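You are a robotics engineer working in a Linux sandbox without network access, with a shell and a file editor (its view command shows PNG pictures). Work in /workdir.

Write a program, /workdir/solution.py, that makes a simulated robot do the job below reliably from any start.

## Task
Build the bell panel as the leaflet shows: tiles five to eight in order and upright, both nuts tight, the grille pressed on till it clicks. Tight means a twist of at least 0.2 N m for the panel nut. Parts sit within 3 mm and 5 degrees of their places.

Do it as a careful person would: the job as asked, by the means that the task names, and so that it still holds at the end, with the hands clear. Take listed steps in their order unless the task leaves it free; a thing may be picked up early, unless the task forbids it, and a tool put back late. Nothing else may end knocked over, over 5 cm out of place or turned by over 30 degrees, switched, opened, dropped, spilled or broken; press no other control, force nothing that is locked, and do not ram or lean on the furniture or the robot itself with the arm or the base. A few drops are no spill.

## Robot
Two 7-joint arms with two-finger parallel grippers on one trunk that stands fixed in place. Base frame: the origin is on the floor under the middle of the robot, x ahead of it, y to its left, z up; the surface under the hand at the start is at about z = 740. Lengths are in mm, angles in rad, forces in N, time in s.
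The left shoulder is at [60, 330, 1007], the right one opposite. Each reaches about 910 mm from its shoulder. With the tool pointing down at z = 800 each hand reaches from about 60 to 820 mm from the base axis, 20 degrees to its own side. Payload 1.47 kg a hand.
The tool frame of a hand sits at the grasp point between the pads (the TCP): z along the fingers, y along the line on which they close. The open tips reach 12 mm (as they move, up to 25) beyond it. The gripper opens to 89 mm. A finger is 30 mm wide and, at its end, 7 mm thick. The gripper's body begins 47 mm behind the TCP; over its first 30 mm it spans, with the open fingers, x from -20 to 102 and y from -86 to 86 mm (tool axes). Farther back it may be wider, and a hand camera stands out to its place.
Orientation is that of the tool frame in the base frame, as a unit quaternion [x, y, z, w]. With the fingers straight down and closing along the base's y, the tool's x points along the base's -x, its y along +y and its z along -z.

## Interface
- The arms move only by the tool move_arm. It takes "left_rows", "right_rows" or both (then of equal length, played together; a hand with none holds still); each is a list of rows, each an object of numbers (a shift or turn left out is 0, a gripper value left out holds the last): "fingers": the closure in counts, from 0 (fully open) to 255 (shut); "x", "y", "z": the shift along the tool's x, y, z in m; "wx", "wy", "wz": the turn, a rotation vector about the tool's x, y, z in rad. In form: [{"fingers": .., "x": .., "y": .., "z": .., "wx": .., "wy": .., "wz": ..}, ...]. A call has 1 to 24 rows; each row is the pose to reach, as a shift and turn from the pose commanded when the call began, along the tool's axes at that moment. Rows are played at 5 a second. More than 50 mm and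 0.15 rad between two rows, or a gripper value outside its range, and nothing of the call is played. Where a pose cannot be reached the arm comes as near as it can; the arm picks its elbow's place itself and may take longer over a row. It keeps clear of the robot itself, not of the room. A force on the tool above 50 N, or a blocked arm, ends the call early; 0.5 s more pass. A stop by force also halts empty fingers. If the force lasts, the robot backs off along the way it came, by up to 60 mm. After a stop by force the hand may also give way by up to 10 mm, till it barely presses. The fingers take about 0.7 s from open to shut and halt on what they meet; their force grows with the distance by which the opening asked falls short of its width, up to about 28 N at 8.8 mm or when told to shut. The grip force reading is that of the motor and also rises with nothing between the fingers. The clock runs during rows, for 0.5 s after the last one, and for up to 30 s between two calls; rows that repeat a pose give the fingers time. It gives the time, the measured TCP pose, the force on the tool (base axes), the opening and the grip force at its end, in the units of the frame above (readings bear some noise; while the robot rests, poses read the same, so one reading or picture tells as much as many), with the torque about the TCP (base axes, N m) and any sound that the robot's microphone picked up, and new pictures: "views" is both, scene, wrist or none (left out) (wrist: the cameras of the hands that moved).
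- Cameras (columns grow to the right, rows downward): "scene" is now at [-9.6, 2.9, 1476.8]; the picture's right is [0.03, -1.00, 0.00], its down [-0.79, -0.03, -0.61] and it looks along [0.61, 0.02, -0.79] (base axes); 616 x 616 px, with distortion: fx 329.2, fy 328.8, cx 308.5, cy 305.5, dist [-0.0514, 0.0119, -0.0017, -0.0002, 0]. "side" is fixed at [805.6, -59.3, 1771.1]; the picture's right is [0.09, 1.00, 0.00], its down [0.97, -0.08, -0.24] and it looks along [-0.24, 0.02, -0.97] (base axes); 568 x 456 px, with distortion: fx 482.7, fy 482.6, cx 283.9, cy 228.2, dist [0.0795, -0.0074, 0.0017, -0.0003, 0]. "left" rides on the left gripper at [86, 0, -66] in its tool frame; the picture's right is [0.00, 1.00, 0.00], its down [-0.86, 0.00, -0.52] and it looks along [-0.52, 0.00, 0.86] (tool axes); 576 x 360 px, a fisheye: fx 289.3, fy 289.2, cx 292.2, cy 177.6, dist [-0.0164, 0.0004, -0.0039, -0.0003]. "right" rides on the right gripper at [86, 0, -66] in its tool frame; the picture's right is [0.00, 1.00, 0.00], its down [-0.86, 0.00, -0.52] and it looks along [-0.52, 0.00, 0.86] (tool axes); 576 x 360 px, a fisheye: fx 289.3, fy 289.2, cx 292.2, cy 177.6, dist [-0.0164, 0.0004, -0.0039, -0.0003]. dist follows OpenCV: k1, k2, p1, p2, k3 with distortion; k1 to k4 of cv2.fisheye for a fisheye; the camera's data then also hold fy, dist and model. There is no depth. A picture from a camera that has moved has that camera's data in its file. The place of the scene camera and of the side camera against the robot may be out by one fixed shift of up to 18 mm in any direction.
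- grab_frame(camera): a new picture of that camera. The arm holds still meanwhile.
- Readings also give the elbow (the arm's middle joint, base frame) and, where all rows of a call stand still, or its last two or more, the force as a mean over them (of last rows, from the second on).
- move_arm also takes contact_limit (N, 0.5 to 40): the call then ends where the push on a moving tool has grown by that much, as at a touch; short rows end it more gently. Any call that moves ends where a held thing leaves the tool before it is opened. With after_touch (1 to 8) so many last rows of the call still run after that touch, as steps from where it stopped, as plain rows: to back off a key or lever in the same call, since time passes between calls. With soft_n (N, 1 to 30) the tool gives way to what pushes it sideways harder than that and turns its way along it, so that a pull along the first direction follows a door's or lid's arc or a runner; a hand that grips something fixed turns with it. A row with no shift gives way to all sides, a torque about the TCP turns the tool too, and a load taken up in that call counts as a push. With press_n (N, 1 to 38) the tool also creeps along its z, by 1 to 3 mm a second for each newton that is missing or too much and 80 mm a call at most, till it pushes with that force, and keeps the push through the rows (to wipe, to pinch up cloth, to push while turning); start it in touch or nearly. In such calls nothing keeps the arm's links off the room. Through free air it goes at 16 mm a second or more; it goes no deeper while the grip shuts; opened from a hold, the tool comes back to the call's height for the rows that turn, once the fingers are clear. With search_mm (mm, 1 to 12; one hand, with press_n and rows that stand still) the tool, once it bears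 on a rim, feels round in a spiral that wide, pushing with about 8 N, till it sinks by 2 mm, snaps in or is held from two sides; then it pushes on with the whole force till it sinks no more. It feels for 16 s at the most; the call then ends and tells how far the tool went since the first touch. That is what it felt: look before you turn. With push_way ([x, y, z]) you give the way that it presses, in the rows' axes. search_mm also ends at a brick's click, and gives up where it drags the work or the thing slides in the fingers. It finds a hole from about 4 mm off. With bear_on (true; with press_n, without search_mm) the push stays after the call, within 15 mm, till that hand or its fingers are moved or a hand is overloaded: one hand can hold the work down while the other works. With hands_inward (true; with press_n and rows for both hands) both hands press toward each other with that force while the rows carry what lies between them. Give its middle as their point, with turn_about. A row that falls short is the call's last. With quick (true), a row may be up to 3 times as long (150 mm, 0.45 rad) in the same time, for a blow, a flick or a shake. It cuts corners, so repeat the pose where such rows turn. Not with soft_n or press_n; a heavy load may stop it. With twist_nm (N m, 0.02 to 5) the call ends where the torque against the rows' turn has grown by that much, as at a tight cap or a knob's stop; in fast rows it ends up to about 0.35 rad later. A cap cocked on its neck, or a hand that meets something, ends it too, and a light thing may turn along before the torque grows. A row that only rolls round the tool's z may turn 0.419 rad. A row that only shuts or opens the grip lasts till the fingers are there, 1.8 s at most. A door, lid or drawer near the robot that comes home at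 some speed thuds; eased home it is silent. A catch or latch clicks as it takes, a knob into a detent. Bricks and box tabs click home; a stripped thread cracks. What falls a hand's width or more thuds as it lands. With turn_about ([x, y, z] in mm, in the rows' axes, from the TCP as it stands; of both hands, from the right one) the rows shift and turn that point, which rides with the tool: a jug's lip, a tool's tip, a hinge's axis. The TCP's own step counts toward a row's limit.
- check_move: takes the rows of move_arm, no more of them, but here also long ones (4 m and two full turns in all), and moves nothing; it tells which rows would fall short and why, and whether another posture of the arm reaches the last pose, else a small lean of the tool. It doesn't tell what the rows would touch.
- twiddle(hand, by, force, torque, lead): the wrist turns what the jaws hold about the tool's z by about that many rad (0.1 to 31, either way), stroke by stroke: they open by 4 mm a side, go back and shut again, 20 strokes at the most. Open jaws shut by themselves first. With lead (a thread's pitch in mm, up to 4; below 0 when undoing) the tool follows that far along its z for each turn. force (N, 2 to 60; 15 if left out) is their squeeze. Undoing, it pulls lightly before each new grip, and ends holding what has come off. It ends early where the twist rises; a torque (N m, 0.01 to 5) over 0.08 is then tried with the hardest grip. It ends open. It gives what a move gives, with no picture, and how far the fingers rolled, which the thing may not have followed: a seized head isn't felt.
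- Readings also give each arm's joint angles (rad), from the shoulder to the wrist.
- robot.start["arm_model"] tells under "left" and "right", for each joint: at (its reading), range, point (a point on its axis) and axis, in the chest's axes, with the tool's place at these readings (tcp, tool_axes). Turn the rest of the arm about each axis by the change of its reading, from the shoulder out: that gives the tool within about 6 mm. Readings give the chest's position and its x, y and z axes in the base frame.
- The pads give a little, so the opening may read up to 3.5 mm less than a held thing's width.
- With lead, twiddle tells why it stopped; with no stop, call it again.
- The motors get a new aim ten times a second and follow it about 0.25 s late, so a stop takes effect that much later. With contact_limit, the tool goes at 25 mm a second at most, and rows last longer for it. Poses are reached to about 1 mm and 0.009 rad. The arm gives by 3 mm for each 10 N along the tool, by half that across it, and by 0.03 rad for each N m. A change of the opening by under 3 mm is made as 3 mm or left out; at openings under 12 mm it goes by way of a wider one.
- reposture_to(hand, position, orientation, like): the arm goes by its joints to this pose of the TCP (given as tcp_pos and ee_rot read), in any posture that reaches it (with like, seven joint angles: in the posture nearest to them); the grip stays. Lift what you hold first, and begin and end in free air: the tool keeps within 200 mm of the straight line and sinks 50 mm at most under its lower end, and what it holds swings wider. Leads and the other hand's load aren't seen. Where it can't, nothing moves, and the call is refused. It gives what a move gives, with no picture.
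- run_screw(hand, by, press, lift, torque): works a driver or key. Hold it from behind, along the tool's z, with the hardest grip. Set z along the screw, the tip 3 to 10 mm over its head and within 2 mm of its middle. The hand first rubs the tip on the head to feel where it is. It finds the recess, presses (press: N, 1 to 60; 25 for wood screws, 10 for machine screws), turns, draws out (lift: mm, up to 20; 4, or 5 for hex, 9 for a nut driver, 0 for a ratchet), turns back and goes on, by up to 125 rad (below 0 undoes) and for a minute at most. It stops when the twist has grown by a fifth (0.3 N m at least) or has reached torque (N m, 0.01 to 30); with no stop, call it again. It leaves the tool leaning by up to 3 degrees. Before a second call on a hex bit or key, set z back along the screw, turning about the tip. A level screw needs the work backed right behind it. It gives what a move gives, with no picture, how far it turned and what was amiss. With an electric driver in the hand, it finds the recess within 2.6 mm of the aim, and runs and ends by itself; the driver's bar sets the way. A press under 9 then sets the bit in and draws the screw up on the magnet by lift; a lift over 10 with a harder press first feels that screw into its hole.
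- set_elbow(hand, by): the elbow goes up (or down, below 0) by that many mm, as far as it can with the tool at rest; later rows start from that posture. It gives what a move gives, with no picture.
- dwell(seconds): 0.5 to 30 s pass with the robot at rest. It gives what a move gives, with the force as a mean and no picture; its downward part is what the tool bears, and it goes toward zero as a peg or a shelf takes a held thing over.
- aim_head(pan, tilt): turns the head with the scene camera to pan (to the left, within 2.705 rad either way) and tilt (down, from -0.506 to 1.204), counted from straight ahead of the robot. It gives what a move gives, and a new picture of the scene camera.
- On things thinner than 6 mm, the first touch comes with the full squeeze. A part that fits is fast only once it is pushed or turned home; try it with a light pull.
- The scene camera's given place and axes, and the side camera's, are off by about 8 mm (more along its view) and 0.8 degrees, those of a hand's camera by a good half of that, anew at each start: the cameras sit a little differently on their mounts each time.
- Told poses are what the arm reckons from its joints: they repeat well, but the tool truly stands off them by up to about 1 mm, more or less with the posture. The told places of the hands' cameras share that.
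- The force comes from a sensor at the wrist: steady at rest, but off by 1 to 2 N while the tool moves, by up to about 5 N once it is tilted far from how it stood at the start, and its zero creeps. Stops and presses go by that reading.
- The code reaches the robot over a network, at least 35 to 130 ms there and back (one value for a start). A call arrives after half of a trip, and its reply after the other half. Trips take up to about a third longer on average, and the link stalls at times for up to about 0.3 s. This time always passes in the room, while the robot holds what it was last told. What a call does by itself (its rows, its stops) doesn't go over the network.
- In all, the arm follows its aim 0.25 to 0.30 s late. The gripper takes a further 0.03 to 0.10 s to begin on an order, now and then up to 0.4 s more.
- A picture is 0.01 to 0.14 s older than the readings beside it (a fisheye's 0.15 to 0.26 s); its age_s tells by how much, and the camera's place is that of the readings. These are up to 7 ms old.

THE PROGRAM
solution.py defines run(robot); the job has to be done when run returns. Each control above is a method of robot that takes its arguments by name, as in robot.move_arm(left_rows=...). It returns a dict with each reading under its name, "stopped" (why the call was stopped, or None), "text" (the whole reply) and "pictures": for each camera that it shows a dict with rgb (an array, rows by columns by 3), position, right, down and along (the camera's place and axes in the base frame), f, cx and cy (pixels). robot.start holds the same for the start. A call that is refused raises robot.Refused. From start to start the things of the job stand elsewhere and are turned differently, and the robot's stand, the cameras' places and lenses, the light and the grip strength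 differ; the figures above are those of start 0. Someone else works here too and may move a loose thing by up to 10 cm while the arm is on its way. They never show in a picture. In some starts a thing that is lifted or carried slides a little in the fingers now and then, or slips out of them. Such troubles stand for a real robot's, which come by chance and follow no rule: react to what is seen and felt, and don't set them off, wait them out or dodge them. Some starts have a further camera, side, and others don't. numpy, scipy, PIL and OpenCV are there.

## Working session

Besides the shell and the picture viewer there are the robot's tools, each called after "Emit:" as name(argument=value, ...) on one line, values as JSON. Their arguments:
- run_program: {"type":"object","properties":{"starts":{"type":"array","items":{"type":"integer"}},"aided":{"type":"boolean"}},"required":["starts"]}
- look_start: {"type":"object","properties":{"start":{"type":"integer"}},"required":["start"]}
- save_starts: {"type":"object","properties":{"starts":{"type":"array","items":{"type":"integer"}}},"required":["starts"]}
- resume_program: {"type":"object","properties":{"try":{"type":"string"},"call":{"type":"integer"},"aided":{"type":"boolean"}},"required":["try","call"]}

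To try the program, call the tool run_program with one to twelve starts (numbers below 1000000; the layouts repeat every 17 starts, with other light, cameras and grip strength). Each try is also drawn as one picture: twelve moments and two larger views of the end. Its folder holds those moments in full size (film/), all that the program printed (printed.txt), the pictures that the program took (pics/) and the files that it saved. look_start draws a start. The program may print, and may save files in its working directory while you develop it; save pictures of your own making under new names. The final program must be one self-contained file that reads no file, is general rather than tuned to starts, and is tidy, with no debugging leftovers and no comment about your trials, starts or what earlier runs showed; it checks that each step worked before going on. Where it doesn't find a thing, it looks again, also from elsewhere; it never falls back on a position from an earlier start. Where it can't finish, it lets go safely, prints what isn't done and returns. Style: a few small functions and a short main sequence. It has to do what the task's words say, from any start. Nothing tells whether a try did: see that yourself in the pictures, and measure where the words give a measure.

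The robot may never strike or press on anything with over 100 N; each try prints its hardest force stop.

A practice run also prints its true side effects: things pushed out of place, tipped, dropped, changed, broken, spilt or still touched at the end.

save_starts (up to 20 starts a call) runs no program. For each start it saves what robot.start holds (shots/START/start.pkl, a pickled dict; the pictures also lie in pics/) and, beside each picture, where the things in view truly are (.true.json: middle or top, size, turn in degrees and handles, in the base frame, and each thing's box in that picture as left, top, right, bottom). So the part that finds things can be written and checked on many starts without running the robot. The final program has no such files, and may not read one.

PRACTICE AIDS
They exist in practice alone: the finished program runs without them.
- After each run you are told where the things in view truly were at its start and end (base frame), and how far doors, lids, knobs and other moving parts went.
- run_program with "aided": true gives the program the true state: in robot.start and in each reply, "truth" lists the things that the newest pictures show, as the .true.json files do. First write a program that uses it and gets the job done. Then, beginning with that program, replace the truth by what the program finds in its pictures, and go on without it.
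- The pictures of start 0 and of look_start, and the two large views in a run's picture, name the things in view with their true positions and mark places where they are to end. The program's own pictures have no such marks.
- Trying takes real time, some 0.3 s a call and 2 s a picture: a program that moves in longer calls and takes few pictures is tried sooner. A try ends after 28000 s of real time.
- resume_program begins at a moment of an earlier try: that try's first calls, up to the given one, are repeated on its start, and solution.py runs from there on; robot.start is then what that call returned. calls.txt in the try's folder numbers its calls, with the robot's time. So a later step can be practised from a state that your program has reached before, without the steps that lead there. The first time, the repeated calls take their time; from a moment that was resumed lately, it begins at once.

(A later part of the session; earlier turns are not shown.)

Emit:
run_program(starts=[34,36,38,39,42,50], aided=true)

```text
start 34: the program ran to its end; ended at 1760 s after 751 calls; force stops 0; side effects: none; picture: runs/015_start34/film.png
truly, at the start (base frame, mm): door speaker middle [629.0, -231.0, 763.0], turned 46.0 degrees; panel lamp middle [634.0, -379.0, 752.0], turned 165.0 degrees; flat five tile middle [383.0, 343.0, 763.0], turned 142.0 degrees; bell button middle [526.0, 277.0, 765.0], turned -151.0 degrees; flat six tile middle [497.0, 212.0, 763.0], turned 34.0 degrees; bell button middle [458.0, 303.0, 765.0], turned -175.0 degrees; flat seven tile middle [672.0, -8.0, 763.0], turned 57.0 degrees; bell button middle [427.0, 382.0, 750.0], turned 178.0 degrees; flat eight tile middle [446.0, 166.0, 763.0], turned 83.0 degrees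; bell button middle [646.0, 239.0, 765.0], turned 13.0 degrees; bell face plate middle [435.0, 0.0, 768.0], turned -90.0 degrees; panel nut middle [428.0, -250.0, 758.0], turned 131.0 degrees; panel nut middle [481.0, -343.0, 758.0], turned -72.0 degrees; speaker grille middle [519.0, -206.0, 758.0], turned 178.0 degrees; brown work board middle [530.0, 0.0, 750.0], turned -90.0 degrees; bell panel case middle [585.0, 0.0, 774.0], turned -90.0 degrees
truly, at the end (base frame, mm): door speaker middle [579.0, 1.0, 775.0], turned 42.0 degrees; panel lamp middle [621.0, 0.0, 775.0], turned 90.0 degrees; flat five tile middle [605.0, 90.0, 775.0], turned -90.0 degrees; bell button middle [563.0, 53.0, 777.0], turned -149.0 degrees; flat six tile middle [606.0, 52.0, 775.0], turned -90.0 degrees; bell button middle [563.0, -52.0, 777.0], turned -169.0 degrees; flat seven tile middle [605.0, -51.0, 775.0], turned -90.0 degrees; bell button middle [563.0, -90.0, 777.0], turned 144.0 degrees; flat eight tile middle [605.0, -90.0, 775.0], turned -90.0 degrees; bell button middle [564.0, 90.0, 777.0], turned 16.0 degrees; bell face plate middle [585.0, 0.0, 784.0], turned -90.0 degrees; panel nut middle [585.0, 122.0, 791.0], turned 41.0 degrees; panel nut middle [410.0, -155.0, 758.0], turned -63.0 degrees; speaker grille middle [519.0, -206.0, 758.0], turned 178.0 degrees; letter box door of flat 8 middle [392.0, -596.0, 1007.0], turned to 0.0 degrees (shut 0.0, open 88.0); letter flap of flat 8 middle [392.0, -596.0, 1040.0], turned to -0.0 degrees (shut 0.0, open 80.0)
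truly, parts that move: letter box door of flat 8 turns from 0 (shut) to 88 (open) degrees: 0 at the start, 0 to 0 on the way, 0 at the end; letter flap of flat 8 turns from 0 (shut) to 80 (open) degrees: -0 at the start, -0 to -0 on the way, -0 at the end; letter box lock of flat 7 turns from 0 (shut) to 90 (open) degrees: 0 at the start, 0 to 0 on the way, 0 at the end; letter box door of flat 7 turns from 0 (shut) to 88 (open) degrees: 0 at the start, 0 to 0 on the way, 0 at the end; letter flap of flat 7 turns from 0 (shut) to 80 (open) degrees: -0 at the start, -0 to -0 on the way, -0 at the end
Stopped: it would not go into its place
Not fitted: nut, nut, grille

start 36: the program ran to its end; ended at 1686 s after 731 calls; force stops 0; side effects: none; picture: runs/015_start36/film.png
truly, at the start (base frame, mm): door speaker middle [652.0, -132.0, 758.0], turned 79.0 degrees; panel lamp middle [576.0, -195.0, 763.0], turned -56.0 degrees; flat five tile middle [319.0, 526.0, 753.0], turned -124.0 degrees; bell button middle [490.0, 419.0, 765.0], turned 33.0 degrees; flat six tile middle [672.0, 491.0, 753.0], turned -20.0 degrees; bell button middle [606.0, 381.0, 765.0], turned -9.0 degrees; flat seven tile middle [582.0, 336.0, 763.0], turned 134.0 degrees; bell button middle [516.0, 462.0, 765.0], turned 51.0 degrees; flat eight tile middle [614.0, 242.0, 763.0], turned -85.0 degrees; bell button middle [343.0, 352.0, 765.0], turned 119.0 degrees; bell face plate middle [385.0, 150.0, 768.0], turned -90.0 degrees; panel nut middle [466.0, -135.0, 758.0], turned -80.0 degrees; panel nut middle [438.0, -197.0, 758.0], turned 95.0 degrees; speaker grille middle [324.0, -168.0, 758.0], turned -103.0 degrees; bell panel case middle [535.0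, 150.0, 774.0], turned -90.0 degrees; brown work board middle [480.0, 150.0, 750.0], turned -90.0 degrees
truly, at the end (base frame, mm): door speaker middle [531.0, 142.0, 775.0], turned 62.0 degrees; panel lamp middle [573.0, 141.0, 775.0], turned -91.0 degrees; flat five tile middle [558.0, 231.0, 775.0], turned -91.0 degrees; bell button middle [516.0, 194.0, 777.0], turned 30.0 degrees; flat six tile middle [558.0, 194.0, 775.0], turned -91.0 degrees; bell button middle [516.0, 232.0, 777.0], turned -10.0 degrees; flat seven tile middle [556.0, 89.0, 775.0], turned -91.0 degrees; bell button middle [513.0, 52.0, 777.0], turned 51.0 degrees; flat eight tile middle [555.0, 51.0, 775.0], turned -92.0 degrees; bell button middle [514.0, 89.0, 777.0], turned 125.0 degrees; bell face plate middle [537.0, 141.0, 784.0], turned -91.0 degrees; panel nut middle [538.0, 263.0, 786.0], turned -89.0 degrees; panel nut middle [535.0, 19.0, 786.0], turned 79.0 degrees; speaker grille middle [324.0, -168.0, 758.0], turned -103.0 degrees; letter box door of flat 8 middle [342.0, -446.0, 1007.0], turned to 0.0 degrees (shut 0.0, open 88.0); letter flap of flat 8 middle [342.0, -446.0, 1040.0], turned to -0.0 degrees (shut 0.0, open 80.0)
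truly, parts that move: letter box door of flat 8 turns from 0 (shut) to 88 (open) degrees: 0 at the start, 0 to 0 on the way, 0 at the end; letter flap of flat 8 turns from 0 (shut) to 80 (open) degrees: -0 at the start, -0 to -0 on the way, -0 at the end; letter box lock of flat 7 turns from 0 (shut) to 90 (open) degrees: 0 at the start, 0 to 0 on the way, 0 at the end; letter box door of flat 7 turns from 0 (shut) to 88 (open) degrees: 0 at the start, 0 to 0 on the way, 0 at the end
Stopped: it would not go into its place
Not fitted: nut, grille

start 38: the program ran to its end; ended at 994 s after 470 calls; force stops 0; side effects: none; picture: runs/015_start38/film.png
truly, at the start (base frame, mm): door speaker middle [549.0, -276.0, 763.0], turned -143.0 degrees; panel lamp middle [461.0, -416.0, 746.0], turned -179.0 degrees; flat five tile middle [473.0, 122.0, 763.0], turned 140.0 degrees; bell button middle [391.0, 310.0, 753.0], turned 10.0 degrees; flat six tile middle [286.0, 154.0, 763.0], turned -8.0 degrees; bell button middle [511.0, 222.0, 765.0], turned 59.0 degrees; flat seven tile middle [245.0, 176.0, 750.0], turned -75.0 degrees; bell button middle [285.0, 287.0, 765.0], turned 0.0 degrees; flat eight tile middle [494.0, 324.0, 750.0], turned -164.0 degrees; bell button middle [572.0, 38.0, 765.0], turned 112.0 degrees; bell face plate middle [335.0, -50.0, 768.0], turned -90.0 degrees; panel nut middle [604.0, -119.0, 753.0], turned 91.0 degrees; panel nut middle [490.0, -226.0, 758.0], turned -122.0 degrees; speaker grille middle [323.0, -311.0, 758.0], turned 0.0 degrees; bell panel case middle [485.0, -50.0, 774.0], turned -90.0 degrees; brown work board middle [430.0, -50.0, 750.0], turned -90.0 degrees
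truly, at the end (base frame, mm): door speaker middle [479.0, -50.0, 775.0], turned -140.0 degrees; panel lamp middle [521.0, -50.0, 775.0], turned -90.0 degrees; flat five tile middle [506.0, 40.0, 775.0], turned -90.0 degrees; bell button middle [463.0, -102.0, 777.0], turned 9.0 degrees; flat six tile middle [505.0, 2.0, 775.0], turned -90.0 degrees; bell button middle [463.0, 2.0, 777.0], turned 42.0 degrees; flat seven tile middle [505.0, -103.0, 775.0], turned -90.0 degrees; bell button middle [463.0, -141.0, 777.0], turned -3.0 degrees; flat eight tile middle [506.0, -140.0, 775.0], turned -90.0 degrees; bell button middle [463.0, 41.0, 777.0], turned 100.0 degrees; bell face plate middle [428.0, -44.0, 782.0], turned -89.0 degrees; panel nut middle [604.0, -119.0, 753.0], turned 91.0 degrees; panel nut middle [490.0, -226.0, 758.0], turned -122.0 degrees; speaker grille middle [323.0, -311.0, 758.0], turned 0.0 degrees; letter box door of flat 8 middle [292.0, -646.0, 1007.0], turned to 0.0 degrees (shut 0.0, open 88.0); letter flap of flat 8 middle [292.0, -646.0, 1040.0], turned to -0.0 degrees (shut 0.0, open 80.0)
truly, parts that move: letter box door of flat 8 turns from 0 (shut) to 88 (open) degrees: 0 at the start, 0 to 0 on the way, 0 at the end; letter box lock of flat 7 turns from 0 (shut) to 90 (open) degrees: 0 at the start, 0 to 0 on the way, 0 at the end; letter box lock of flat 8 turns from 0 (shut) to 90 (open) degrees: 0 at the start, 0 to 0 on the way, 0 at the end; letter box door of flat 7 turns from 0 (shut) to 88 (open) degrees: 0 at the start, 0 to 0 on the way, 0 at the end; letter flap of flat 8 turns from 0 (shut) to 80 (open) degrees: -0 at the start, -0 to -0 on the way, -0 at the end
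Stopped: it was not found
Not fitted: plate, nut, nut, grille

start 39: the program ran to its end; ended at 1321 s after 547 calls; force stops 0; side effects: none; picture: runs/015_start39/film.png
truly, at the start (base frame, mm): door speaker middle [749.0, -246.0, 759.0], turned 19.0 degrees; panel lamp middle [635.0, -318.0, 752.0], turned -175.0 degrees; flat five tile middle [486.0, 249.0, 763.0], turned -40.0 degrees; bell button middle [576.0, 396.0, 765.0], turned 22.0 degrees; flat six tile middle [390.0, 294.0, 750.0], turned 66.0 degrees; bell button middle [644.0, 399.0, 765.0], turned -180.0 degrees; flat seven tile middle [512.0, 381.0, 763.0], turned 82.0 degrees; bell button middle [556.0, 246.0, 765.0], turned 64.0 degrees; flat eight tile middle [731.0, -64.0, 763.0], turned -75.0 degrees; bell button middle [693.0, 336.0, 765.0], turned -96.0 degrees; bell face plate middle [485.0, 50.0, 768.0], turned -90.0 degrees; panel nut middle [733.0, -122.0, 758.0], turned 166.0 degrees; panel nut middle [410.0, -287.0, 749.0], turned -110.0 degrees; speaker grille middle [490.0, -217.0, 758.0], turned -61.0 degrees; brown work board middle [580.0, 50.0, 750.0], turned -90.0 degrees; bell panel case middle [635.0, 50.0, 774.0], turned -90.0 degrees
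truly, at the end (base frame, mm): door speaker middle [629.0, 51.0, 775.0], turned 6.0 degrees; panel lamp middle [671.0, 50.0, 775.0], turned 90.0 degrees; flat five tile middle [656.0, 140.0, 775.0], turned -90.0 degrees; bell button middle [613.0, -2.0, 777.0], turned 22.0 degrees; flat six tile middle [655.0, 102.0, 775.0], turned -90.0 degrees; bell button middle [613.0, -40.0, 777.0], turned -178.0 degrees; flat seven tile middle [655.0, -2.0, 775.0], turned -90.0 degrees; bell button middle [613.0, 139.0, 777.0], turned 57.0 degrees; flat eight tile middle [655.0, -39.0, 775.0], turned -90.0 degrees; bell button middle [613.0, 102.0, 777.0], turned -101.0 degrees; bell face plate middle [636.0, 49.0, 784.0], turned -90.0 degrees; panel nut middle [635.0, 172.0, 786.0], turned 154.0 degrees; panel nut middle [635.0, -72.0, 786.0], turned -117.0 degrees; speaker grille middle [630.0, 49.0, 790.0], turned -61.0 degrees; letter box lock of flat 8 middle [342.0, -560.0, 990.0], turned to 0.0 degrees (shut 0.0, open 90.0); letter box door of flat 8 middle [442.0, -546.0, 1007.0], turned to 0.0 degrees (shut 0.0, open 88.0)
truly, parts that move: letter box door of flat 8 turns from 0 (shut) to 88 (open) degrees: 0 at the start, 0 to 0 on the way, 0 at the end; letter box lock of flat 7 turns from 0 (shut) to 90 (open) degrees: 0 at the start, 0 to 0 on the way, 0 at the end; letter flap of flat 8 turns from 0 (shut) to 80 (open) degrees: -0 at the start, -0 to -0 on the way, -0 at the end; letter box door of flat 7 turns from 0 (shut) to 88 (open) degrees: 0 at the start, 0 to 0 on the way, 0 at the end; letter box lock of flat 8 turns from 0 (shut) to 90 (open) degrees: 0 at the start, 0 to 0 on the way, 0 at the end
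The bell panel is built.

start 42: the program ran to its end; ended at 1592 s after 734 calls; force stops 0; side effects: none; picture: runs/015_start42/film.png
truly, at the start (base frame, mm): door speaker middle [427.0, -187.0, 763.0], turned -163.0 degrees; panel lamp middle [620.0, -324.0, 746.0], turned 140.0 degrees; flat five tile middle [677.0, 431.0, 753.0], turned -85.0 degrees; bell button middle [583.0, 347.0, 765.0], turned -122.0 degrees; flat six tile middle [651.0, 321.0, 763.0], turned -40.0 degrees; bell button middle [708.0, -26.0, 765.0], turned 176.0 degrees; flat seven tile middle [764.0, 54.0, 753.0], turned -68.0 degrees; bell button middle [717.0, 301.0, 765.0], turned 41.0 degrees; flat eight tile middle [611.0, 267.0, 763.0], turned 28.0 degrees; bell button middle [532.0, 306.0, 765.0], turned -119.0 degrees; bell face plate middle [485.0, 50.0, 768.0], turned -90.0 degrees; panel nut middle [551.0, -128.0, 758.0], turned 117.0 degrees; panel nut middle [614.0, -183.0, 758.0], turned -75.0 degrees; speaker grille middle [750.0, -158.0, 755.0], turned 110.0 degrees; brown work board middle [580.0, 50.0, 750.0], turned -90.0 degrees; bell panel case middle [635.0, 50.0, 774.0], turned -90.0 degrees
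truly, at the end (base frame, mm): door speaker middle [633.0, 152.0, 775.0], turned -163.0 degrees; panel lamp middle [675.0, 151.0, 775.0], turned -90.0 degrees; flat five tile middle [660.0, 243.0, 775.0], turned -90.0 degrees; bell button middle [618.0, 62.0, 777.0], turned -127.0 degrees; flat six tile middle [660.0, 204.0, 775.0], turned -89.0 degrees; bell button middle [618.0, 204.0, 777.0], turned -157.0 degrees; flat seven tile middle [659.0, 99.0, 775.0], turned -90.0 degrees; bell button middle [617.0, 100.0, 777.0], turned 47.0 degrees; flat eight tile middle [659.0, 62.0, 775.0], turned -90.0 degrees; bell button middle [618.0, 242.0, 777.0], turned -122.0 degrees; bell face plate middle [639.0, 152.0, 784.0], turned -90.0 degrees; panel nut middle [640.0, 274.0, 786.0], turned 109.0 degrees; panel nut middle [628.0, 159.0, 791.0], turned -89.0 degrees; speaker grille middle [751.0, -158.0, 755.0], turned 110.0 degrees; letter box lock of flat 8 middle [342.0, -560.0, 990.0], turned to 0.0 degrees (shut 0.0, open 90.0); letter box door of flat 8 middle [442.0, -546.0, 1007.0], turned to 0.0 degrees (shut 0.0, open 88.0)
truly, parts that move: letter box door of flat 8 turns from 0 (shut) to 88 (open) degrees: 0 at the start, 0 to 0 on the way, 0 at the end; letter flap of flat 8 turns from 0 (shut) to 80 (open) degrees: -0 at the start, -0 to -0 on the way, -0 at the end; letter box lock of flat 7 turns from 0 (shut) to 90 (open) degrees: 0 at the start, 0 to 0 on the way, 0 at the end; letter box door of flat 7 turns from 0 (shut) to 88 (open) degrees: 0 at the start, 0 to 0 on the way, 0 at the end; letter flap of flat 7 turns from 0 (shut) to 80 (open) degrees: -0 at the start, -0 to -0 on the way, -0 at the end; letter box lock of flat 8 turns from 0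 (shut) to 90 (open) degrees: 0 at the start, 0 to 0 on the way, 0 at the end
Stopped: it would not go into its place
Not fitted: nut, nut, grille

start 50: the program ran to its end; ended at 725 s after 382 calls; force stops 0; side effects: none; picture: runs/015_start50/film.png
truly, at the start (base frame, mm): door speaker middle [499.0, -290.0, 763.0], turned 177.0 degrees; panel lamp middle [654.0, -254.0, 763.0], turned 163.0 degrees; flat five tile middle [621.0, 331.0, 763.0], turned -113.0 degrees; bell button middle [604.0, 270.0, 765.0], turned -165.0 degrees; flat six tile middle [498.0, 303.0, 763.0], turned -67.0 degrees; bell button middle [410.0, 336.0, 753.0], turned 106.0 degrees; flat seven tile middle [453.0, 238.0, 763.0], turned 104.0 degrees; bell button middle [448.0, 174.0, 765.0], turned -13.0 degrees; flat eight tile middle [533.0, 170.0, 763.0], turned -55.0 degrees; bell button middle [708.0, 144.0, 765.0], turned -176.0 degrees; bell face plate middle [485.0, 0.0, 768.0], turned -90.0 degrees; panel nut middle [574.0, -198.0, 758.0], turned -25.0 degrees; panel nut middle [446.0, -221.0, 758.0], turned -26.0 degrees; speaker grille middle [743.0, -293.0, 757.0], turned -172.0 degrees; brown work board middle [580.0, 0.0, 750.0], turned -90.0 degrees; bell panel case middle [635.0, 0.0, 774.0], turned -90.0 degrees
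truly, at the end (base frame, mm): door speaker middle [630.0, 0.0, 775.0], turned 173.0 degrees; panel lamp middle [671.0, 1.0, 775.0], turned 90.0 degrees; flat five tile middle [655.0, 90.0, 775.0], turned -90.0 degrees; bell button middle [613.0, -53.0, 777.0], turned -165.0 degrees; flat six tile middle [654.0, 51.0, 775.0], turned -90.0 degrees; bell button middle [410.0, 336.0, 753.0], turned 106.0 degrees; flat seven tile middle [655.0, -52.0, 775.0], turned -90.0 degrees; bell button middle [613.0, 52.0, 777.0], turned -14.0 degrees; flat eight tile middle [656.0, -90.0, 775.0], turned -90.0 degrees; bell button middle [613.0, 90.0, 777.0], turned -172.0 degrees; bell face plate middle [485.0, 0.0, 768.0], turned -90.0 degrees; panel nut middle [574.0, -198.0, 758.0], turned -25.0 degrees; panel nut middle [446.0, -221.0, 758.0], turned -26.0 degrees; speaker grille middle [743.0, -293.0, 757.0], turned -172.0 degrees; letter box door of flat 8 middle [442.0, -596.0, 1007.0], turned to 0.0 degrees (shut 0.0, open 88.0)
truly, parts that move: letter box door of flat 8 turns from 0 (shut) to 88 (open) degrees: 0 at the start, 0 to 0 on the way, 0 at the end; letter flap of flat 8 turns from 0 (shut) to 80 (open) degrees: -0 at the start, -0 to -0 on the way, -0 at the end; letter box lock of flat 7 turns from 0 (shut) to 90 (open) degrees: 0 at the start, 0 to 0 on the way, 0 at the end; letter box door of flat 7 turns from 0 (shut) to 88 (open) degrees: 0 at the start, 0 to 0 on the way, 0 at the end; letter flap of flat 7 turns from 0 (shut) to 80 (open) degrees: -0 at the start, -0 to -0 on the way, -0 at the end
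Stopped: no hand can get hold of it
Not fitted: button, plate, nut, nut, grille
```

```bash
cd /workdir && ls runs | tail -20 && python3 dev/sum.py runs/015* && wc dev/bell.py
```

```text
013_start19
013_start21
014_start22
014_start23
014_start24
014_start25
014_start26
014_start27
014_start28
014_start29
014_start30
014_start31
014_start32
014_start33
015_start34
015_start36
015_start38
015_start39
015_start42
015_start50
015_start34 speaker lamp 5 6 7 8 button button[spiral] button button[shift,spiral] plate nut[NOTTIGHT,stock,spiral,spiral,spiral,NOINSERT,shift,spiral,spiral,spiral,NOINSERT,shift,spiral,spiral,spiral,NOINSERT,shift,spiral,spiral,spiral,NOINSERT,shift,spiral,spiral,spiral,NOINSERT,shift,spiral,spiral,spiral,NOINSERT,shift,spiral,spiral,spiral,NOINSERT,shift,spiral,spiral,spiral,NOINSERT,shift,spiral,spiral,spiral,NOINSERT,shift] end at call 751, clock 1760, real 5143, cpu 62, fitted 11
015_start36 speaker[shift] lamp 5[shift] 6[shift,shift] 7 8 button button button[spiral] button plate nut nut[NOTTIGHT,NOTTIGHT,NOTTIGHT,NOTTIGHT,NOTTIGHT,NOTTIGHT,SLIP,NOINSERT,NOTTIGHT,NOTTIGHT,SLIP,NOINSERT] end at call 731, clock 1686, real 2749, cpu 67, fitted 12
015_start38 speaker lamp[shift] 5 6 7[shift,SLIP] 8[shift,ref,ref,ref] button button[SLIP,MISS] button button[shift] plate[SLIP,NOINSERT] end at call 470, clock 994, real 1162, cpu 159, fitted 10
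015_start39 speaker[shift,SLIP] lamp[shift] 5 6[shift,ref,ref,ref,spiral] 7 8[shift] button button button button plate nut[shift] nut[shift] grille[SLIP] end at call 547, clock 1321, real 2165, cpu 64, fitted 14
015_start42 speaker lamp[shift,spiral] 5[shift,ref,ref] 6 7[shift,ref,ref,ref,ref,ref,shift] 8[MISS,stock] button button button button plate nut[NOTTIGHT,NOTTIGHT,SLIP,MISS,SLIP,NOINSERT,NOTTIGHT,SLIP,MISS,SLIP,MISS,shift,SLIP,stock,shift,spiral,spiral,NOTTIGHT] end at call 734, clock 1592, real 2723, cpu 90, fitted 11
015_start50 speaker lamp 5 6[spiral] 7[SLIP,NOINSERT,stock,shift,SLIP,MISS] 8 button button button button[SEARCH,stock,stock] end at call 382, clock 725, real 791, cpu 55, fitted 9
 1251  8422 67833 dev/bell.py
```

```bash
cd /workdir && sed -n 1,430p dev/bell.py
```

```text
"""Builds the bell panel: speaker, lamp, tiles, buttons, face plate, nuts and grille, in the leaflet's order.

Each part is found by fitting its edges to pictures of the wrist cameras. A part that has fallen over, or
that the right arm for its place cannot reach, is first stood up on a free spot of the board.
Lengths are in mm; poses are 4 x 4 matrices in the base frame.
"""
import functools

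import cv2
import numpy as np
from numpy.linalg import inv, norm
from scipy.spatial.transform import Rotation

X, Y, Z = np.eye(3)
TABLE, BOARD, BATTENS, CASE = 740.0, 752.0, 760.0, 776.0
ABOVE_ALL = 810.0


# ---------------------------------------------------------------- poses

def pose(place=(0, 0, 0), turn=(0, 0, 0)):
    """A 4 x 4 pose from a place and a rotation vector or matrix."""
    result = np.eye(4)
    turn = np.asarray(turn, float)
    result[:3, :3] = turn if turn.ndim == 2 else cv2.Rodrigues(turn)[0]
    result[:3, 3] = place
    return result


def turned(axis, degrees):
    return pose(turn=np.radians(degrees) * np.asarray(axis, float))


def raised(frame, by):
    return pose((0, 0, by)) @ frame


def apply(frame, points):
    return points @ frame[:3, :3].T + frame[:3, 3]


def rotvec(frame):
    return Rotation.from_matrix(frame[:3, :3]).as_rotvec()


def unit(v):
    return v / (norm(v, axis=-1, keepdims=True) + 1e-9)


def tilt(frame):
    return np.degrees(np.arccos(np.clip(frame[2, 2], -1, 1)))


def heading(frame):
    return np.degrees(np.arctan2(frame[1, 0], frame[0, 0]))


def ramp(value, low, high):
    return np.clip((value - low) / (high - low), 0, 1)


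def grid(*axes):
    return np.stack(np.meshgrid(*axes, indexing="ij"), -1).reshape(-1, len(axes))


# ---------------------------------------------------------------- shapes

def ring(z, a, b=None, at=(0, 0)):
    """The corners of a circle of radius a, or of a rectangle of half sides a and b."""
    if b is None:
        angle = np.linspace(0, 2 * np.pi, 12 if a < 5 else 24 if a < 15 else 48, endpoint=False)
        return np.c_[at[0] + a * np.cos(angle), at[1] + a * np.sin(angle), 0 * angle + z]
    return np.array([[at[0] + i * a, at[1] + j * b, z] for i, j in ((1, 1), (-1, 1), (-1, -1), (1, -1))], float)


class Shape:
    """Convex pieces (paint, rings from the bottom up), with rings and dabs of paint on faces that look up or down."""

    def __init__(self, *pieces, top=None, marks=(), dabs=(), step=2.0):
        self.step, self.solids, edges, skin = step, [], [], []
        self.pieces = [np.vstack(rings) for _, rings in pieces]
        self.corners, self.paints = np.vstack(self.pieces), {paint for paint, _ in pieces}
        self.round = len(pieces[0][1][0]) > 4
        for paint, rings in pieces:
            r = np.array(rings)
            ahead = np.roll(r, -1, 1)
            sides = unit(np.cross(ahead[:-1] - r[:-1], r[1:] - r[:-1]))
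            faces = np.concatenate([0 * r[:1] - Z, sides, 0 * r[:1] + Z])
            normals = faces.reshape(-1, 3)
            planes = np.c_[normals, (normals * np.concatenate([r[:1], r]).reshape(-1, 3)).sum(1)]
            self.solids.append(np.unique(planes.round(3), axis=0))
            edges += zip(*(v.reshape(-1, 3) for v in (r, ahead, faces[:-1], faces[1:])))
            edges += zip(*(v.reshape(-1, 3) for v in (r[:-1], r[1:], sides, np.roll(sides, 1, 1))))
            hubs = 0 * r + r.mean(1, keepdims=True)
            loops = np.concatenate([hubs[:1], r, hubs[-1:]])
            for low, high, face in zip(loops[:-1], loops[1:], faces):
                for a, b, c, d, normal in zip(low, np.roll(low, -1, 0), high, np.roll(high, -1, 0), face):
                    for u in self.cuts((a + b) / 2, (c + d) / 2, 2):
                        left, right = a + u * (c - a), b + u * (d - b)
                        spots = self.cuts(left, right, 2)
                        area = norm(right - left) * norm(c + d - a - b) / 2
                        share = area / len(spots) / len(self.cuts((a + b) / 2, (c + d) / 2, 2))
                        skin += [(*(left + v * (right - left)), *normal, share, PAINTS.index(top if top and normal[2] > 0.99 else paint)) for v in spots]
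        for mark, way in marks:
            edges += [(a, b, way * Z, 0 * Z) for a, b in zip(mark, np.roll(mark, -1, 0))]
        self.skin = np.array(skin + [(0, 0, z, 0, 0, way, 1, PAINTS.index(paint)) for paint, z, way in dabs])
        self.edges = np.array([(a + u * (b - a), (b - a) / len(self.cuts(a, b)), n, m)
                               for a, b, n, m in edges for u in self.cuts(a, b)])

    def cuts(self, a, b, coarse=1):
        count = max(1, round(norm(b - a) / self.step / coarse))
        return (np.arange(count) + 0.5) / count

    def depth(self, points, way, inset=0.0):
        """How far from each point, along its way, the shape ends; 0 where the way misses it."""
        result = np.zeros(len(points))
        for planes in self.solids:
            rate = way @ planes[:, :3].T + 1e-9
            length = (planes[:, 3] - inset - points @ planes[:, :3].T) / rate
            leave = np.where(rate > 0, length, np.inf).min(1)
            result = np.maximum(result, np.where(leave > np.where(rate < 0, length, -np.inf).max(1), leave, 0))
        return result

    def holds(self, points):
        """The share of these points that lies well inside the shape."""
        return max(np.mean((planes[:, 3] - points @ planes[:, :3].T).min(1) > 2) for planes in self.solids)

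    def hides(self, points, eye):
        return self.depth(points, unit(eye - points), 0.3) > 0

    def seen_edges(self, eye):
        """Points and steps of the outline and of the sharp creases that eye sees."""
        point, stride, n, m = self.edges.transpose(1, 0, 2)
        way = unit(eye - point)
        a, b = (way * n).sum(1), (way * m).sum(1)
        keep = (a * b < 0) | (((n * m).sum(1) < 0.3) & (np.maximum(a, b) > 0.1))
        keep[keep] = ~self.hides(point[keep], eye)
        return point[keep], stride[keep]

    def seen_skin(self, eye):
        """Points, seen areas and paints of the faces that eye sees."""
        facing = (unit(eye - self.skin[:, :3]) * self.skin[:, 3:6]).sum(1)
        keep = facing > 0.3
        keep[keep] = ~self.hides(self.skin[keep, :3], eye)
        return self.skin[keep, :3], self.skin[keep, 6] * facing[keep], self.skin[keep, 7].astype(int)


PAINTS = ["yellow", "green", "blue", "red", "orange", "black", "grey", "white", "metal", "hole", "brass", "brown"]


def paint_maps(rgb):
    """How much each pixel looks like each paint; rgb is scaled so that the table is white."""
    hue, colour, value = cv2.split(cv2.cvtColor(rgb, cv2.COLOR_RGB2HSV))

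    def tone(middle, width):
        return 1 - ramp(np.abs((hue - middle + 180) % 360 - 180), width, width + 6)

    plain = 1 - ramp(colour, 0.13, 0.24)
    cool = np.maximum(plain, tone(215, 60) * (1 - ramp(colour, 0.25, 0.35)))
    maps = [tone(49, 6) * ramp(colour, 0.35, 0.55), tone(132, 22) * ramp(colour, 0.2, 0.3),
            tone(213, 12) * ramp(colour, 0.28, 0.4), tone(3, 9) * ramp(colour, 0.28, 0.42),
            tone(26, 9) * np.maximum(ramp(colour, 0.52, 0.7), ramp(colour, 0.15, 0.3) * ramp(value, 0.8, 1)),
            1 - ramp(value, 0.22, 0.36), cool * ramp(value, 0.12, 0.2) * (1 - ramp(value, 0.45, 0.62)),
            plain * ramp(value, 0.35, 0.5), 0.45 + 0.4 * cool,
            ramp(cv2.morphologyEx(np.log(value + 0.1), cv2.MORPH_BLACKHAT, np.ones((21, 21))), 0.1, 0.45),
            np.maximum(tone(44, 10) * ramp(colour, 0.3, 0.5), ramp(value, 1.1, 1.3)),
            tone(25, 12) * ramp(colour, 0.12, 0.2) * (1 - ramp(colour, 0.42, 0.5))]
    return np.array(maps, np.float32)


def block(paint, a, b, bevel):
    return Shape((paint, [ring(-11.5, a - 1.2, b - 1.2), ring(-10, a, b), ring(9.5, a, b),
                          ring(11.5, a - bevel, b - bevel)]))


PARTS = {"lamp": 1, "5": 1, "6": 1, "7": 1, "8": 1, "grille": 1, "speaker": 1, "button": 4, "nut": 2}
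TILES, TILE_X = ("5", "6", "7", "8"), (-90, -52, 52, 90)
SHAPES = {
    "speaker": Shape(("black", [ring(-11, 18.8), ring(-9.5, 20), ring(11, 20)]), top="metal", marks=[(ring(11, 16.6), 1)]),
    "lamp": block("orange", 16, 6, 1.5),
    "5": block("yellow", 13, 10, 1.5), "6": block("green", 13, 10, 1.5),
    "7": block("blue", 13, 10, 1.5), "8": block("red", 13, 10, 1.5),
    "button": Shape(("black", [ring(-13, 8.8), ring(-11.5, 10), ring(-1.5, 10)]),
                    ("white", [ring(-1.5, 8), ring(10, 8), ring(13, 6.2)])),
    "nut": Shape(("metal", [ring(-1.5, 13.2), ring(6.5, 13.2)]), ("metal", [ring(-6.5, 6.5), ring(-1.5, 6.5)]),
                 marks=[(ring(6.5, 13.5), 1), (ring(6.5, 2.6), 1), (ring(-6.5, 2.8), -1)] * 2, dabs=[("hole", 6.5, 1), ("hole", -6.5, -1)]),
    "grille": Shape(("grey", [ring(-6, 28), ring(4.2, 28), ring(6, 25)]), marks=[(ring(-6, 25), -1)]),
    "plate": Shape(("brass", [ring(-4, 137, 50), ring(0, 137, 50)]),
                   ("brass", [ring(0, 24.5, at=(0, -6)), ring(12, 24.5, at=(0, -6))]), step=5,
                   marks=[(ring(12, 21, at=(0, -6)), 1), (ring(0, 17.2, 7.2, (0, 36)), 1)]
                   + [(ring(0, 14.2, 11.2, (x, 20)), 1) for x in TILE_X] + [(ring(0, 9, at=(x, -22)), 1) for x in TILE_X]),
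    "case": Shape(("metal", [ring(-24, 137, 50), ring(0, 137, 50)]), step=5,
                  marks=[(ring(0, 20.6, at=(0, -6)), 1), (ring(0, 16.6, 6.6, (0, 36)), 1)]
                  + [(ring(0, 13.6, 10.6, (x, 20)), 1) for x in TILE_X] + [(ring(0, 10.6, at=(x, -22)), 1) for x in TILE_X]),
    "board": Shape(("brown", [ring(-12, 160, 350), ring(0, 160, 350)]), step=20),
}


# ---------------------------------------------------------------- pictures

def tip_reach(opening):
    """How far the finger tips reach beyond the TCP."""
    return np.interp(opening, [0, 26, 37, 51, 68, 89], [25, 25.2, 24.4, 22.9, 19.4, 12.1])


class Camera:
    """What is learnt about a wrist camera: how it truly sits, and what it makes of white."""

    def __init__(self):
        self.mount, self.white = np.eye(4), np.full(3, 180, np.float32)


class View:
    """A wrist picture and the place from which it was taken."""

    def __init__(self, picture, camera, tool, opening):
        self.picture, self.camera, self.tool, self.maps = picture, camera, tool, {}
        self.told = pose(picture["position"], np.array([picture[k] for k in ("right", "down", "along")]).T)
        self.rgb = cv2.GaussianBlur(picture["rgb"], (0, 0), 0.7)
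        self.log = np.log(cv2.GaussianBlur(picture["rgb"].astype(np.float32), (0, 0), 0.7) + 20)
        self.open = np.zeros(self.rgb.shape[:2], np.uint8)
        self.open[2:-2, 2:-2] = 1
        half, tip = opening / 2, tip_reach(opening)
        for side in (-1, 1):
            for corners in (grid((-17, 17), (half - 1, half + 12), (tip - 40, tip + 1)),
                            np.r_[grid((-22, 22), (half, half + 24), (tip - 36,)), grid((-22, 22), (10, 86), (-47,))]):
                outline = self.project(apply(tool, corners * (1, side, 1))).astype(np.int32)
                cv2.fillConvexPoly(self.open, cv2.convexHull(outline), 0)
        rows, columns = np.indices(self.open.shape)
        self.open[np.hypot(columns - picture["cx"], rows - picture["cy"]) > 1.03 * picture["f"]] = 0

    @property
    def pose(self):
        return self.told @ self.camera.mount

    def project(self, points, frame=None):
        """The pixels of points in the base frame."""
        frame, p = self.pose if frame is None else frame, self.picture
        local = ((points - frame[:3, 3]) @ frame[:3, :3]).astype(np.float32)
        radius = np.hypot(local[..., 0], local[..., 1]) + 1e-6
        angle = np.arctan2(radius, local[..., 2])
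        angle *= np.polyval(np.float32([*p["dist"][::-1], 1]), np.minimum(angle * angle, 2))
        return local[..., :2] * (angle / radius)[..., None] * np.float32([p["f"], p["fy"]]) + np.float32([p["cx"], p["cy"]])

    def index(self, pixels):
        height, width = self.open.shape
        return (pixels[..., 1] + 0.5).astype(int).clip(0, height - 1), (pixels[..., 0] + 0.5).astype(int).clip(0, width - 1)

    def sample(self, image, pixels):
        return cv2.remap(image, pixels.astype(np.float32), None, cv2.INTER_CUBIC, borderMode=cv2.BORDER_REPLICATE)

    def paints(self):
        """For each paint, how much each pixel looks like it, from -50 to 50."""
        if "paint" not in self.maps:
            self.maps["paint"] = np.int8(100 * self.open * (paint_maps(self.rgb / self.camera.white) - 0.5))
        return self.maps["paint"]

    def edge_maps(self, slack):
        """For eight directions, whether such an edge passes within slack pixels of each pixel."""
        if slack not in self.maps:
            gx, gy = (cv2.Sobel(self.log, -1, *d, scale=1 / 8) for d in ((1, 0), (0, 1)))
            xx, xy, yy = (gx * gx).sum(2), (gx * gy).sum(2), (gy * gy).sum(2)
            size = np.sqrt(xx + yy)
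            ridge = cv2.morphologyEx(size, cv2.MORPH_TOPHAT, np.ones((7, 7)))
            strength = ramp(ridge, 0.008, 0.04) * (size > 0.8 * cv2.dilate(size, np.ones((3, 3))))
            disc = cv2.getStructuringElement(cv2.MORPH_ELLIPSE, (2 * slack + 1,) * 2)
            maps = []
            for c, s in zip(np.cos(np.arange(8) * np.pi / 8), np.sin(np.arange(8) * np.pi / 8)):
                share = (s * s * xx - 2 * c * s * xy + c * c * yy) / (xx + yy + 1e-9)
                near = cv2.dilate((strength * share ** 4).astype(np.float32), disc)
                maps.append(np.int8(100 * self.open * (cv2.GaussianBlur(near, (0, 0), 0.7 * slack) - 0.35)))
            self.maps[slack] = np.array(maps)
        return self.maps[slack]

    def unhidden(self, points, covers):
        """Which points none of the covers, each a shape and its pose, hides."""
        keep = np.ones(len(points), bool)
        for cover, where in covers:
            keep &= ~cover.hides(apply(inv(where), points), apply(inv(where), self.pose[:3, 3]))
        return keep

    def edges_of(self, shape, frame, covers=()):
        """The edge points of a shape that this view shows, their pixels and their steps in pixels."""
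        points, strides = shape.seen_edges(apply(inv(frame), self.pose[:3, 3]))
        keep = self.unhidden(apply(frame, points), covers)
        points, strides = points[keep], strides[keep]
        pixels = self.project(apply(frame, points))
        return points, pixels, self.project(apply(frame, points + strides)) - pixels

    def nearest_edges(self, pixels, strides, reach):
        """For each pixel, the normal, the way along it to the likeliest edge, and that edge's strength."""
        along = unit(strides)
        normal = along[:, ::-1] * (-1, 1)
        way = np.arange(-reach - 3, reach + 3.1, 0.5)
        line = pixels[:, None] + way[:, None] * normal[:, None]
        profile = sum(self.sample(self.log, line + k * along[:, None]) for k in (-1.5, 0, 1.5)) / 3
        slope = norm(profile[:, 2:] - profile[:, :-2], axis=2)
        a, b, c = slope[:, 4:-6], slope[:, 5:-5], slope[:, 6:-4]
        ridge = (b - np.minimum(slope[:, :-10], slope[:, 10:])) * (b >= a) * (b >= c)
        way = way[6:-6] + 0.25 * np.clip((a - c) / np.minimum(a - 2 * b + c, -1e-6), -1, 1)
        best = np.arange(len(pixels)), (ramp(ridge, 0.006, 0.08) ** 0.7 * np.exp(-(way / reach) ** 2)).argmax(1)
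        return normal, way[best], ramp(ridge[best], 0.008, 0.035) * self.open[self.index(pixels)]


# ---------------------------------------------------------------- fitting shapes to pictures

FREE = (8, 8, 8, 0.3, 0.3, 0.3)
FLAT = (8, 8, 1e-3, 1e-5, 1e-5, 0.3)
LEVEL = (2, 2, 1, 1e-5, 1e-5, 0.02)
IN_GRIP = (1, 0.1, 1, 0.003, 0.05, 0.003)
MOUNT = (3, 3, 6, 0.01, 0.01, 0.01)
SURE, LIKELY = 0.62, 0.5


def scan(views, shape, frames, radius, covers=()):
    """Shifts each pose about within a radius; gives each one's best place, the likeliest first."""
    scale = np.mean([v.picture["f"] / norm(v.pose[:3, 3] - frames[0][:3, 3]) for v in views])
    slack = 3 if radius > 40 else 2 if scale > 1.3 else 1
    steps = np.linspace(-radius, radius, 1 + 2 * int(np.ceil(radius * scale / (slack + 2))))
    shifts, found = grid(steps, steps, [0]), []
    for frame in frames:
        score = np.zeros(len(shifts))
        for view in views:
            points, _, strides = view.edges_of(shape, frame, covers)
            pick = slice(None, None, max(1, len(points) // 40))
            lengths = norm(strides[pick], axis=1)
            bins = np.round(np.arctan2(strides[pick, 1], strides[pick, 0]) * 8 / np.pi).astype(int) % 8
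            pixels = view.project(apply(frame, points[pick]) + shifts[:, None])
            score += view.edge_maps(slack)[(bins, *view.index(pixels))] @ lengths / (100 * lengths.sum() + 1e-6)
            points, areas, paints = shape.seen_skin(apply(inv(frame), view.pose[:3, 3]))
            pick = slice(None, None, max(1, len(points) // 30))
            pixels = view.project(apply(frame, points[pick]) + shifts[:, None])
            score += view.paints()[(paints[pick], *view.index(pixels))] @ areas[pick] / (200 * areas[pick].sum() + 1e-6)
        found.append((score.max(), pose(shifts[score.argmax()]) @ frame))
    return [frame for _, frame in sorted(found, key=lambda f: -f[0])]


def refine(views, shape, frame, give=FREE, covers=(), axes=np.eye(3), reach=4, with_mount=False):
    """Moves a pose till the shape's edges lie on those seen; give says how freely, along and about the axes.

    With with_mount, the mount of the views' camera is corrected as well."""
    spread = np.array(give + (MOUNT if with_mount else ()))
    probes = np.diag(([0.2] * 3 + [0.002] * 3) * (len(spread) // 6))
    total = np.zeros(len(spread))

    def moved(change):
        return pose(frame[:3, 3] + axes @ change[:3], pose(turn=axes @ change[3:6])[:3, :3] @ frame[:3, :3])

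    def mount(view, change):
        return view.camera.mount @ pose(change[6:9], change[9:]) if with_mount else view.camera.mount

    for within in [r for r in (8, 6, 4, 3, 2, 1.5, 1.5) if r <= reach]:
        rows, gaps, weights = [np.zeros((0, len(spread)))], [[]], [[]]
        for view in views:
            points, pixels, strides = view.edges_of(shape, frame, covers)
            if len(points):
                normal, gap, strength = view.nearest_edges(pixels, strides, within)
                shifts = [view.project(apply(moved(d), points), view.told @ mount(view, d)) - pixels for d in probes]
                rows.append((np.array(shifts) * normal).sum(2).T / probes.diagonal() * spread)
                gaps.append(gap)
                weights.append(strength * np.minimum(norm(strides, axis=1) / 4, 1))
        rows, gaps, weights = np.vstack(rows), np.concatenate(gaps), np.concatenate(weights)
        step = np.zeros(len(spread))
        for scale in within / np.array([1, 2, 3, 3]):
            weighted = rows.T * (weights / (1 + ((gaps - rows @ step) / scale) ** 2))
            step = np.linalg.solve(weighted @ rows + np.eye(len(spread)), weighted @ gaps - total)
        total += step
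        frame, views[0].camera.mount = moved(step * spread), mount(views[0], step * spread)
    return frame


class Fit:
    """A pose of a thing, with the shares of its edges and of its least fitting paint that the views bear out."""

    def __init__(self, views, kind, frame, covers=()):
        self.kind, self.pose, self.place = kind, frame, frame[:3, 3]
        met, length, whole, painted = 0, 1e-6, 1e-6, np.zeros((2, len(PAINTS)))
        for view in views:
            points, pixels, strides = view.edges_of(SHAPES[kind], frame, covers)
            if len(points):
                _, gap, strength = view.nearest_edges(pixels, strides, 2)
                lengths = norm(strides, axis=1) * view.open[view.index(pixels)]
                met += lengths @ (strength * np.exp(-(gap / 1.1) ** 2))
                length, whole = length + lengths.sum(), whole + norm(strides, axis=1).sum()
                points, areas, paints = SHAPES[kind].seen_skin(apply(inv(frame), view.pose[:3, 3]))
                index = view.index(view.project(apply(frame, points)))
                areas = areas * view.open[index] * view.unhidden(apply(frame, points), covers)
                painted += [np.bincount(paints, areas * share, len(PAINTS)) for share in (view.paints()[(paints, *index)] / 100, 1)]
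        sunk = max((cover.holds(apply(inv(where) @ frame, SHAPES[kind].skin[:, :3]))
                    for cover, where in covers if cover is SHAPES["board"]), default=0)
        self.edges = met / length * (length > 0.15 * whole)
        self.paint = min((0.5 + share / area for share, area in painted.T if area > 0), default=0)
        self.paint *= 1 - ramp(sunk, 0.08, 0.16)
        self.quality = self.edges * ramp(self.paint, 0.15, 0.6)
        self.merit = (self.edges - 0.3) * length ** 0.7 * np.sqrt(self.paint)


def calibrate(camera, far, close, case):
    """Finds how a camera truly sits from far and close views of the case, and gives the case's pose."""
    shape, results = SHAPES["case"], []
    for shift in (0 * Z, 9 * Z, -9 * Z, 5 * X, -5 * X, 5 * Y, -5 * Y, 16 * Z, -16 * Z):
        camera.mount = pose(shift)
        frame = scan(far, shape, [case @ turned(Z, way) for way in range(-3, 4)], 16)[0]
        for views in (far, far + close, far + close):
            frame = refine(views, shape, frame, FLAT, reach=8, with_mount=True)
        results.append((Fit(close, "case", frame).edges, camera.mount, frame))
        if results[-1][0] > 0.75:
            break
    _, camera.mount, case = max(results, key=lambda result: result[0])
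    return case


def attitudes(kind):
    """The ways in which a part can rest, each at several headings."""
    if kind == "plate":
        return [turned(Z, way) for way in range(0, 360, 5)]
    if not SHAPES[kind].round:
        return [turned(Z, way) @ lean for lean in (turned(X, 0), turned(X, 90), turned(Y, 90)) for way in range(0, 180, 15)]
    leans = {"button": (97,), "nut": (33, 90), "speaker": (15, 30, 90), "grille": (12, 24, 90)}[kind]
    return [turned(X, 0), turned(X, 180)] + [turned(Z, way) @ turned(X, lean) for lean in leans
                                             for way in range(0, 360, 20 if lean > 45 else 30)]


def resting(kind, attitude, spot, level):
    """The pose in which a part in this attitude rests on a level at a spot."""
    return pose((*spot[:2], level - apply(attitude, SHAPES[kind].corners)[:, 2].min())) @ attitude


def digit_evidence(views, kind, frame):
    """How far the views speak for (above 0) or against a tile's digit standing upright on its top at this pose."""
```

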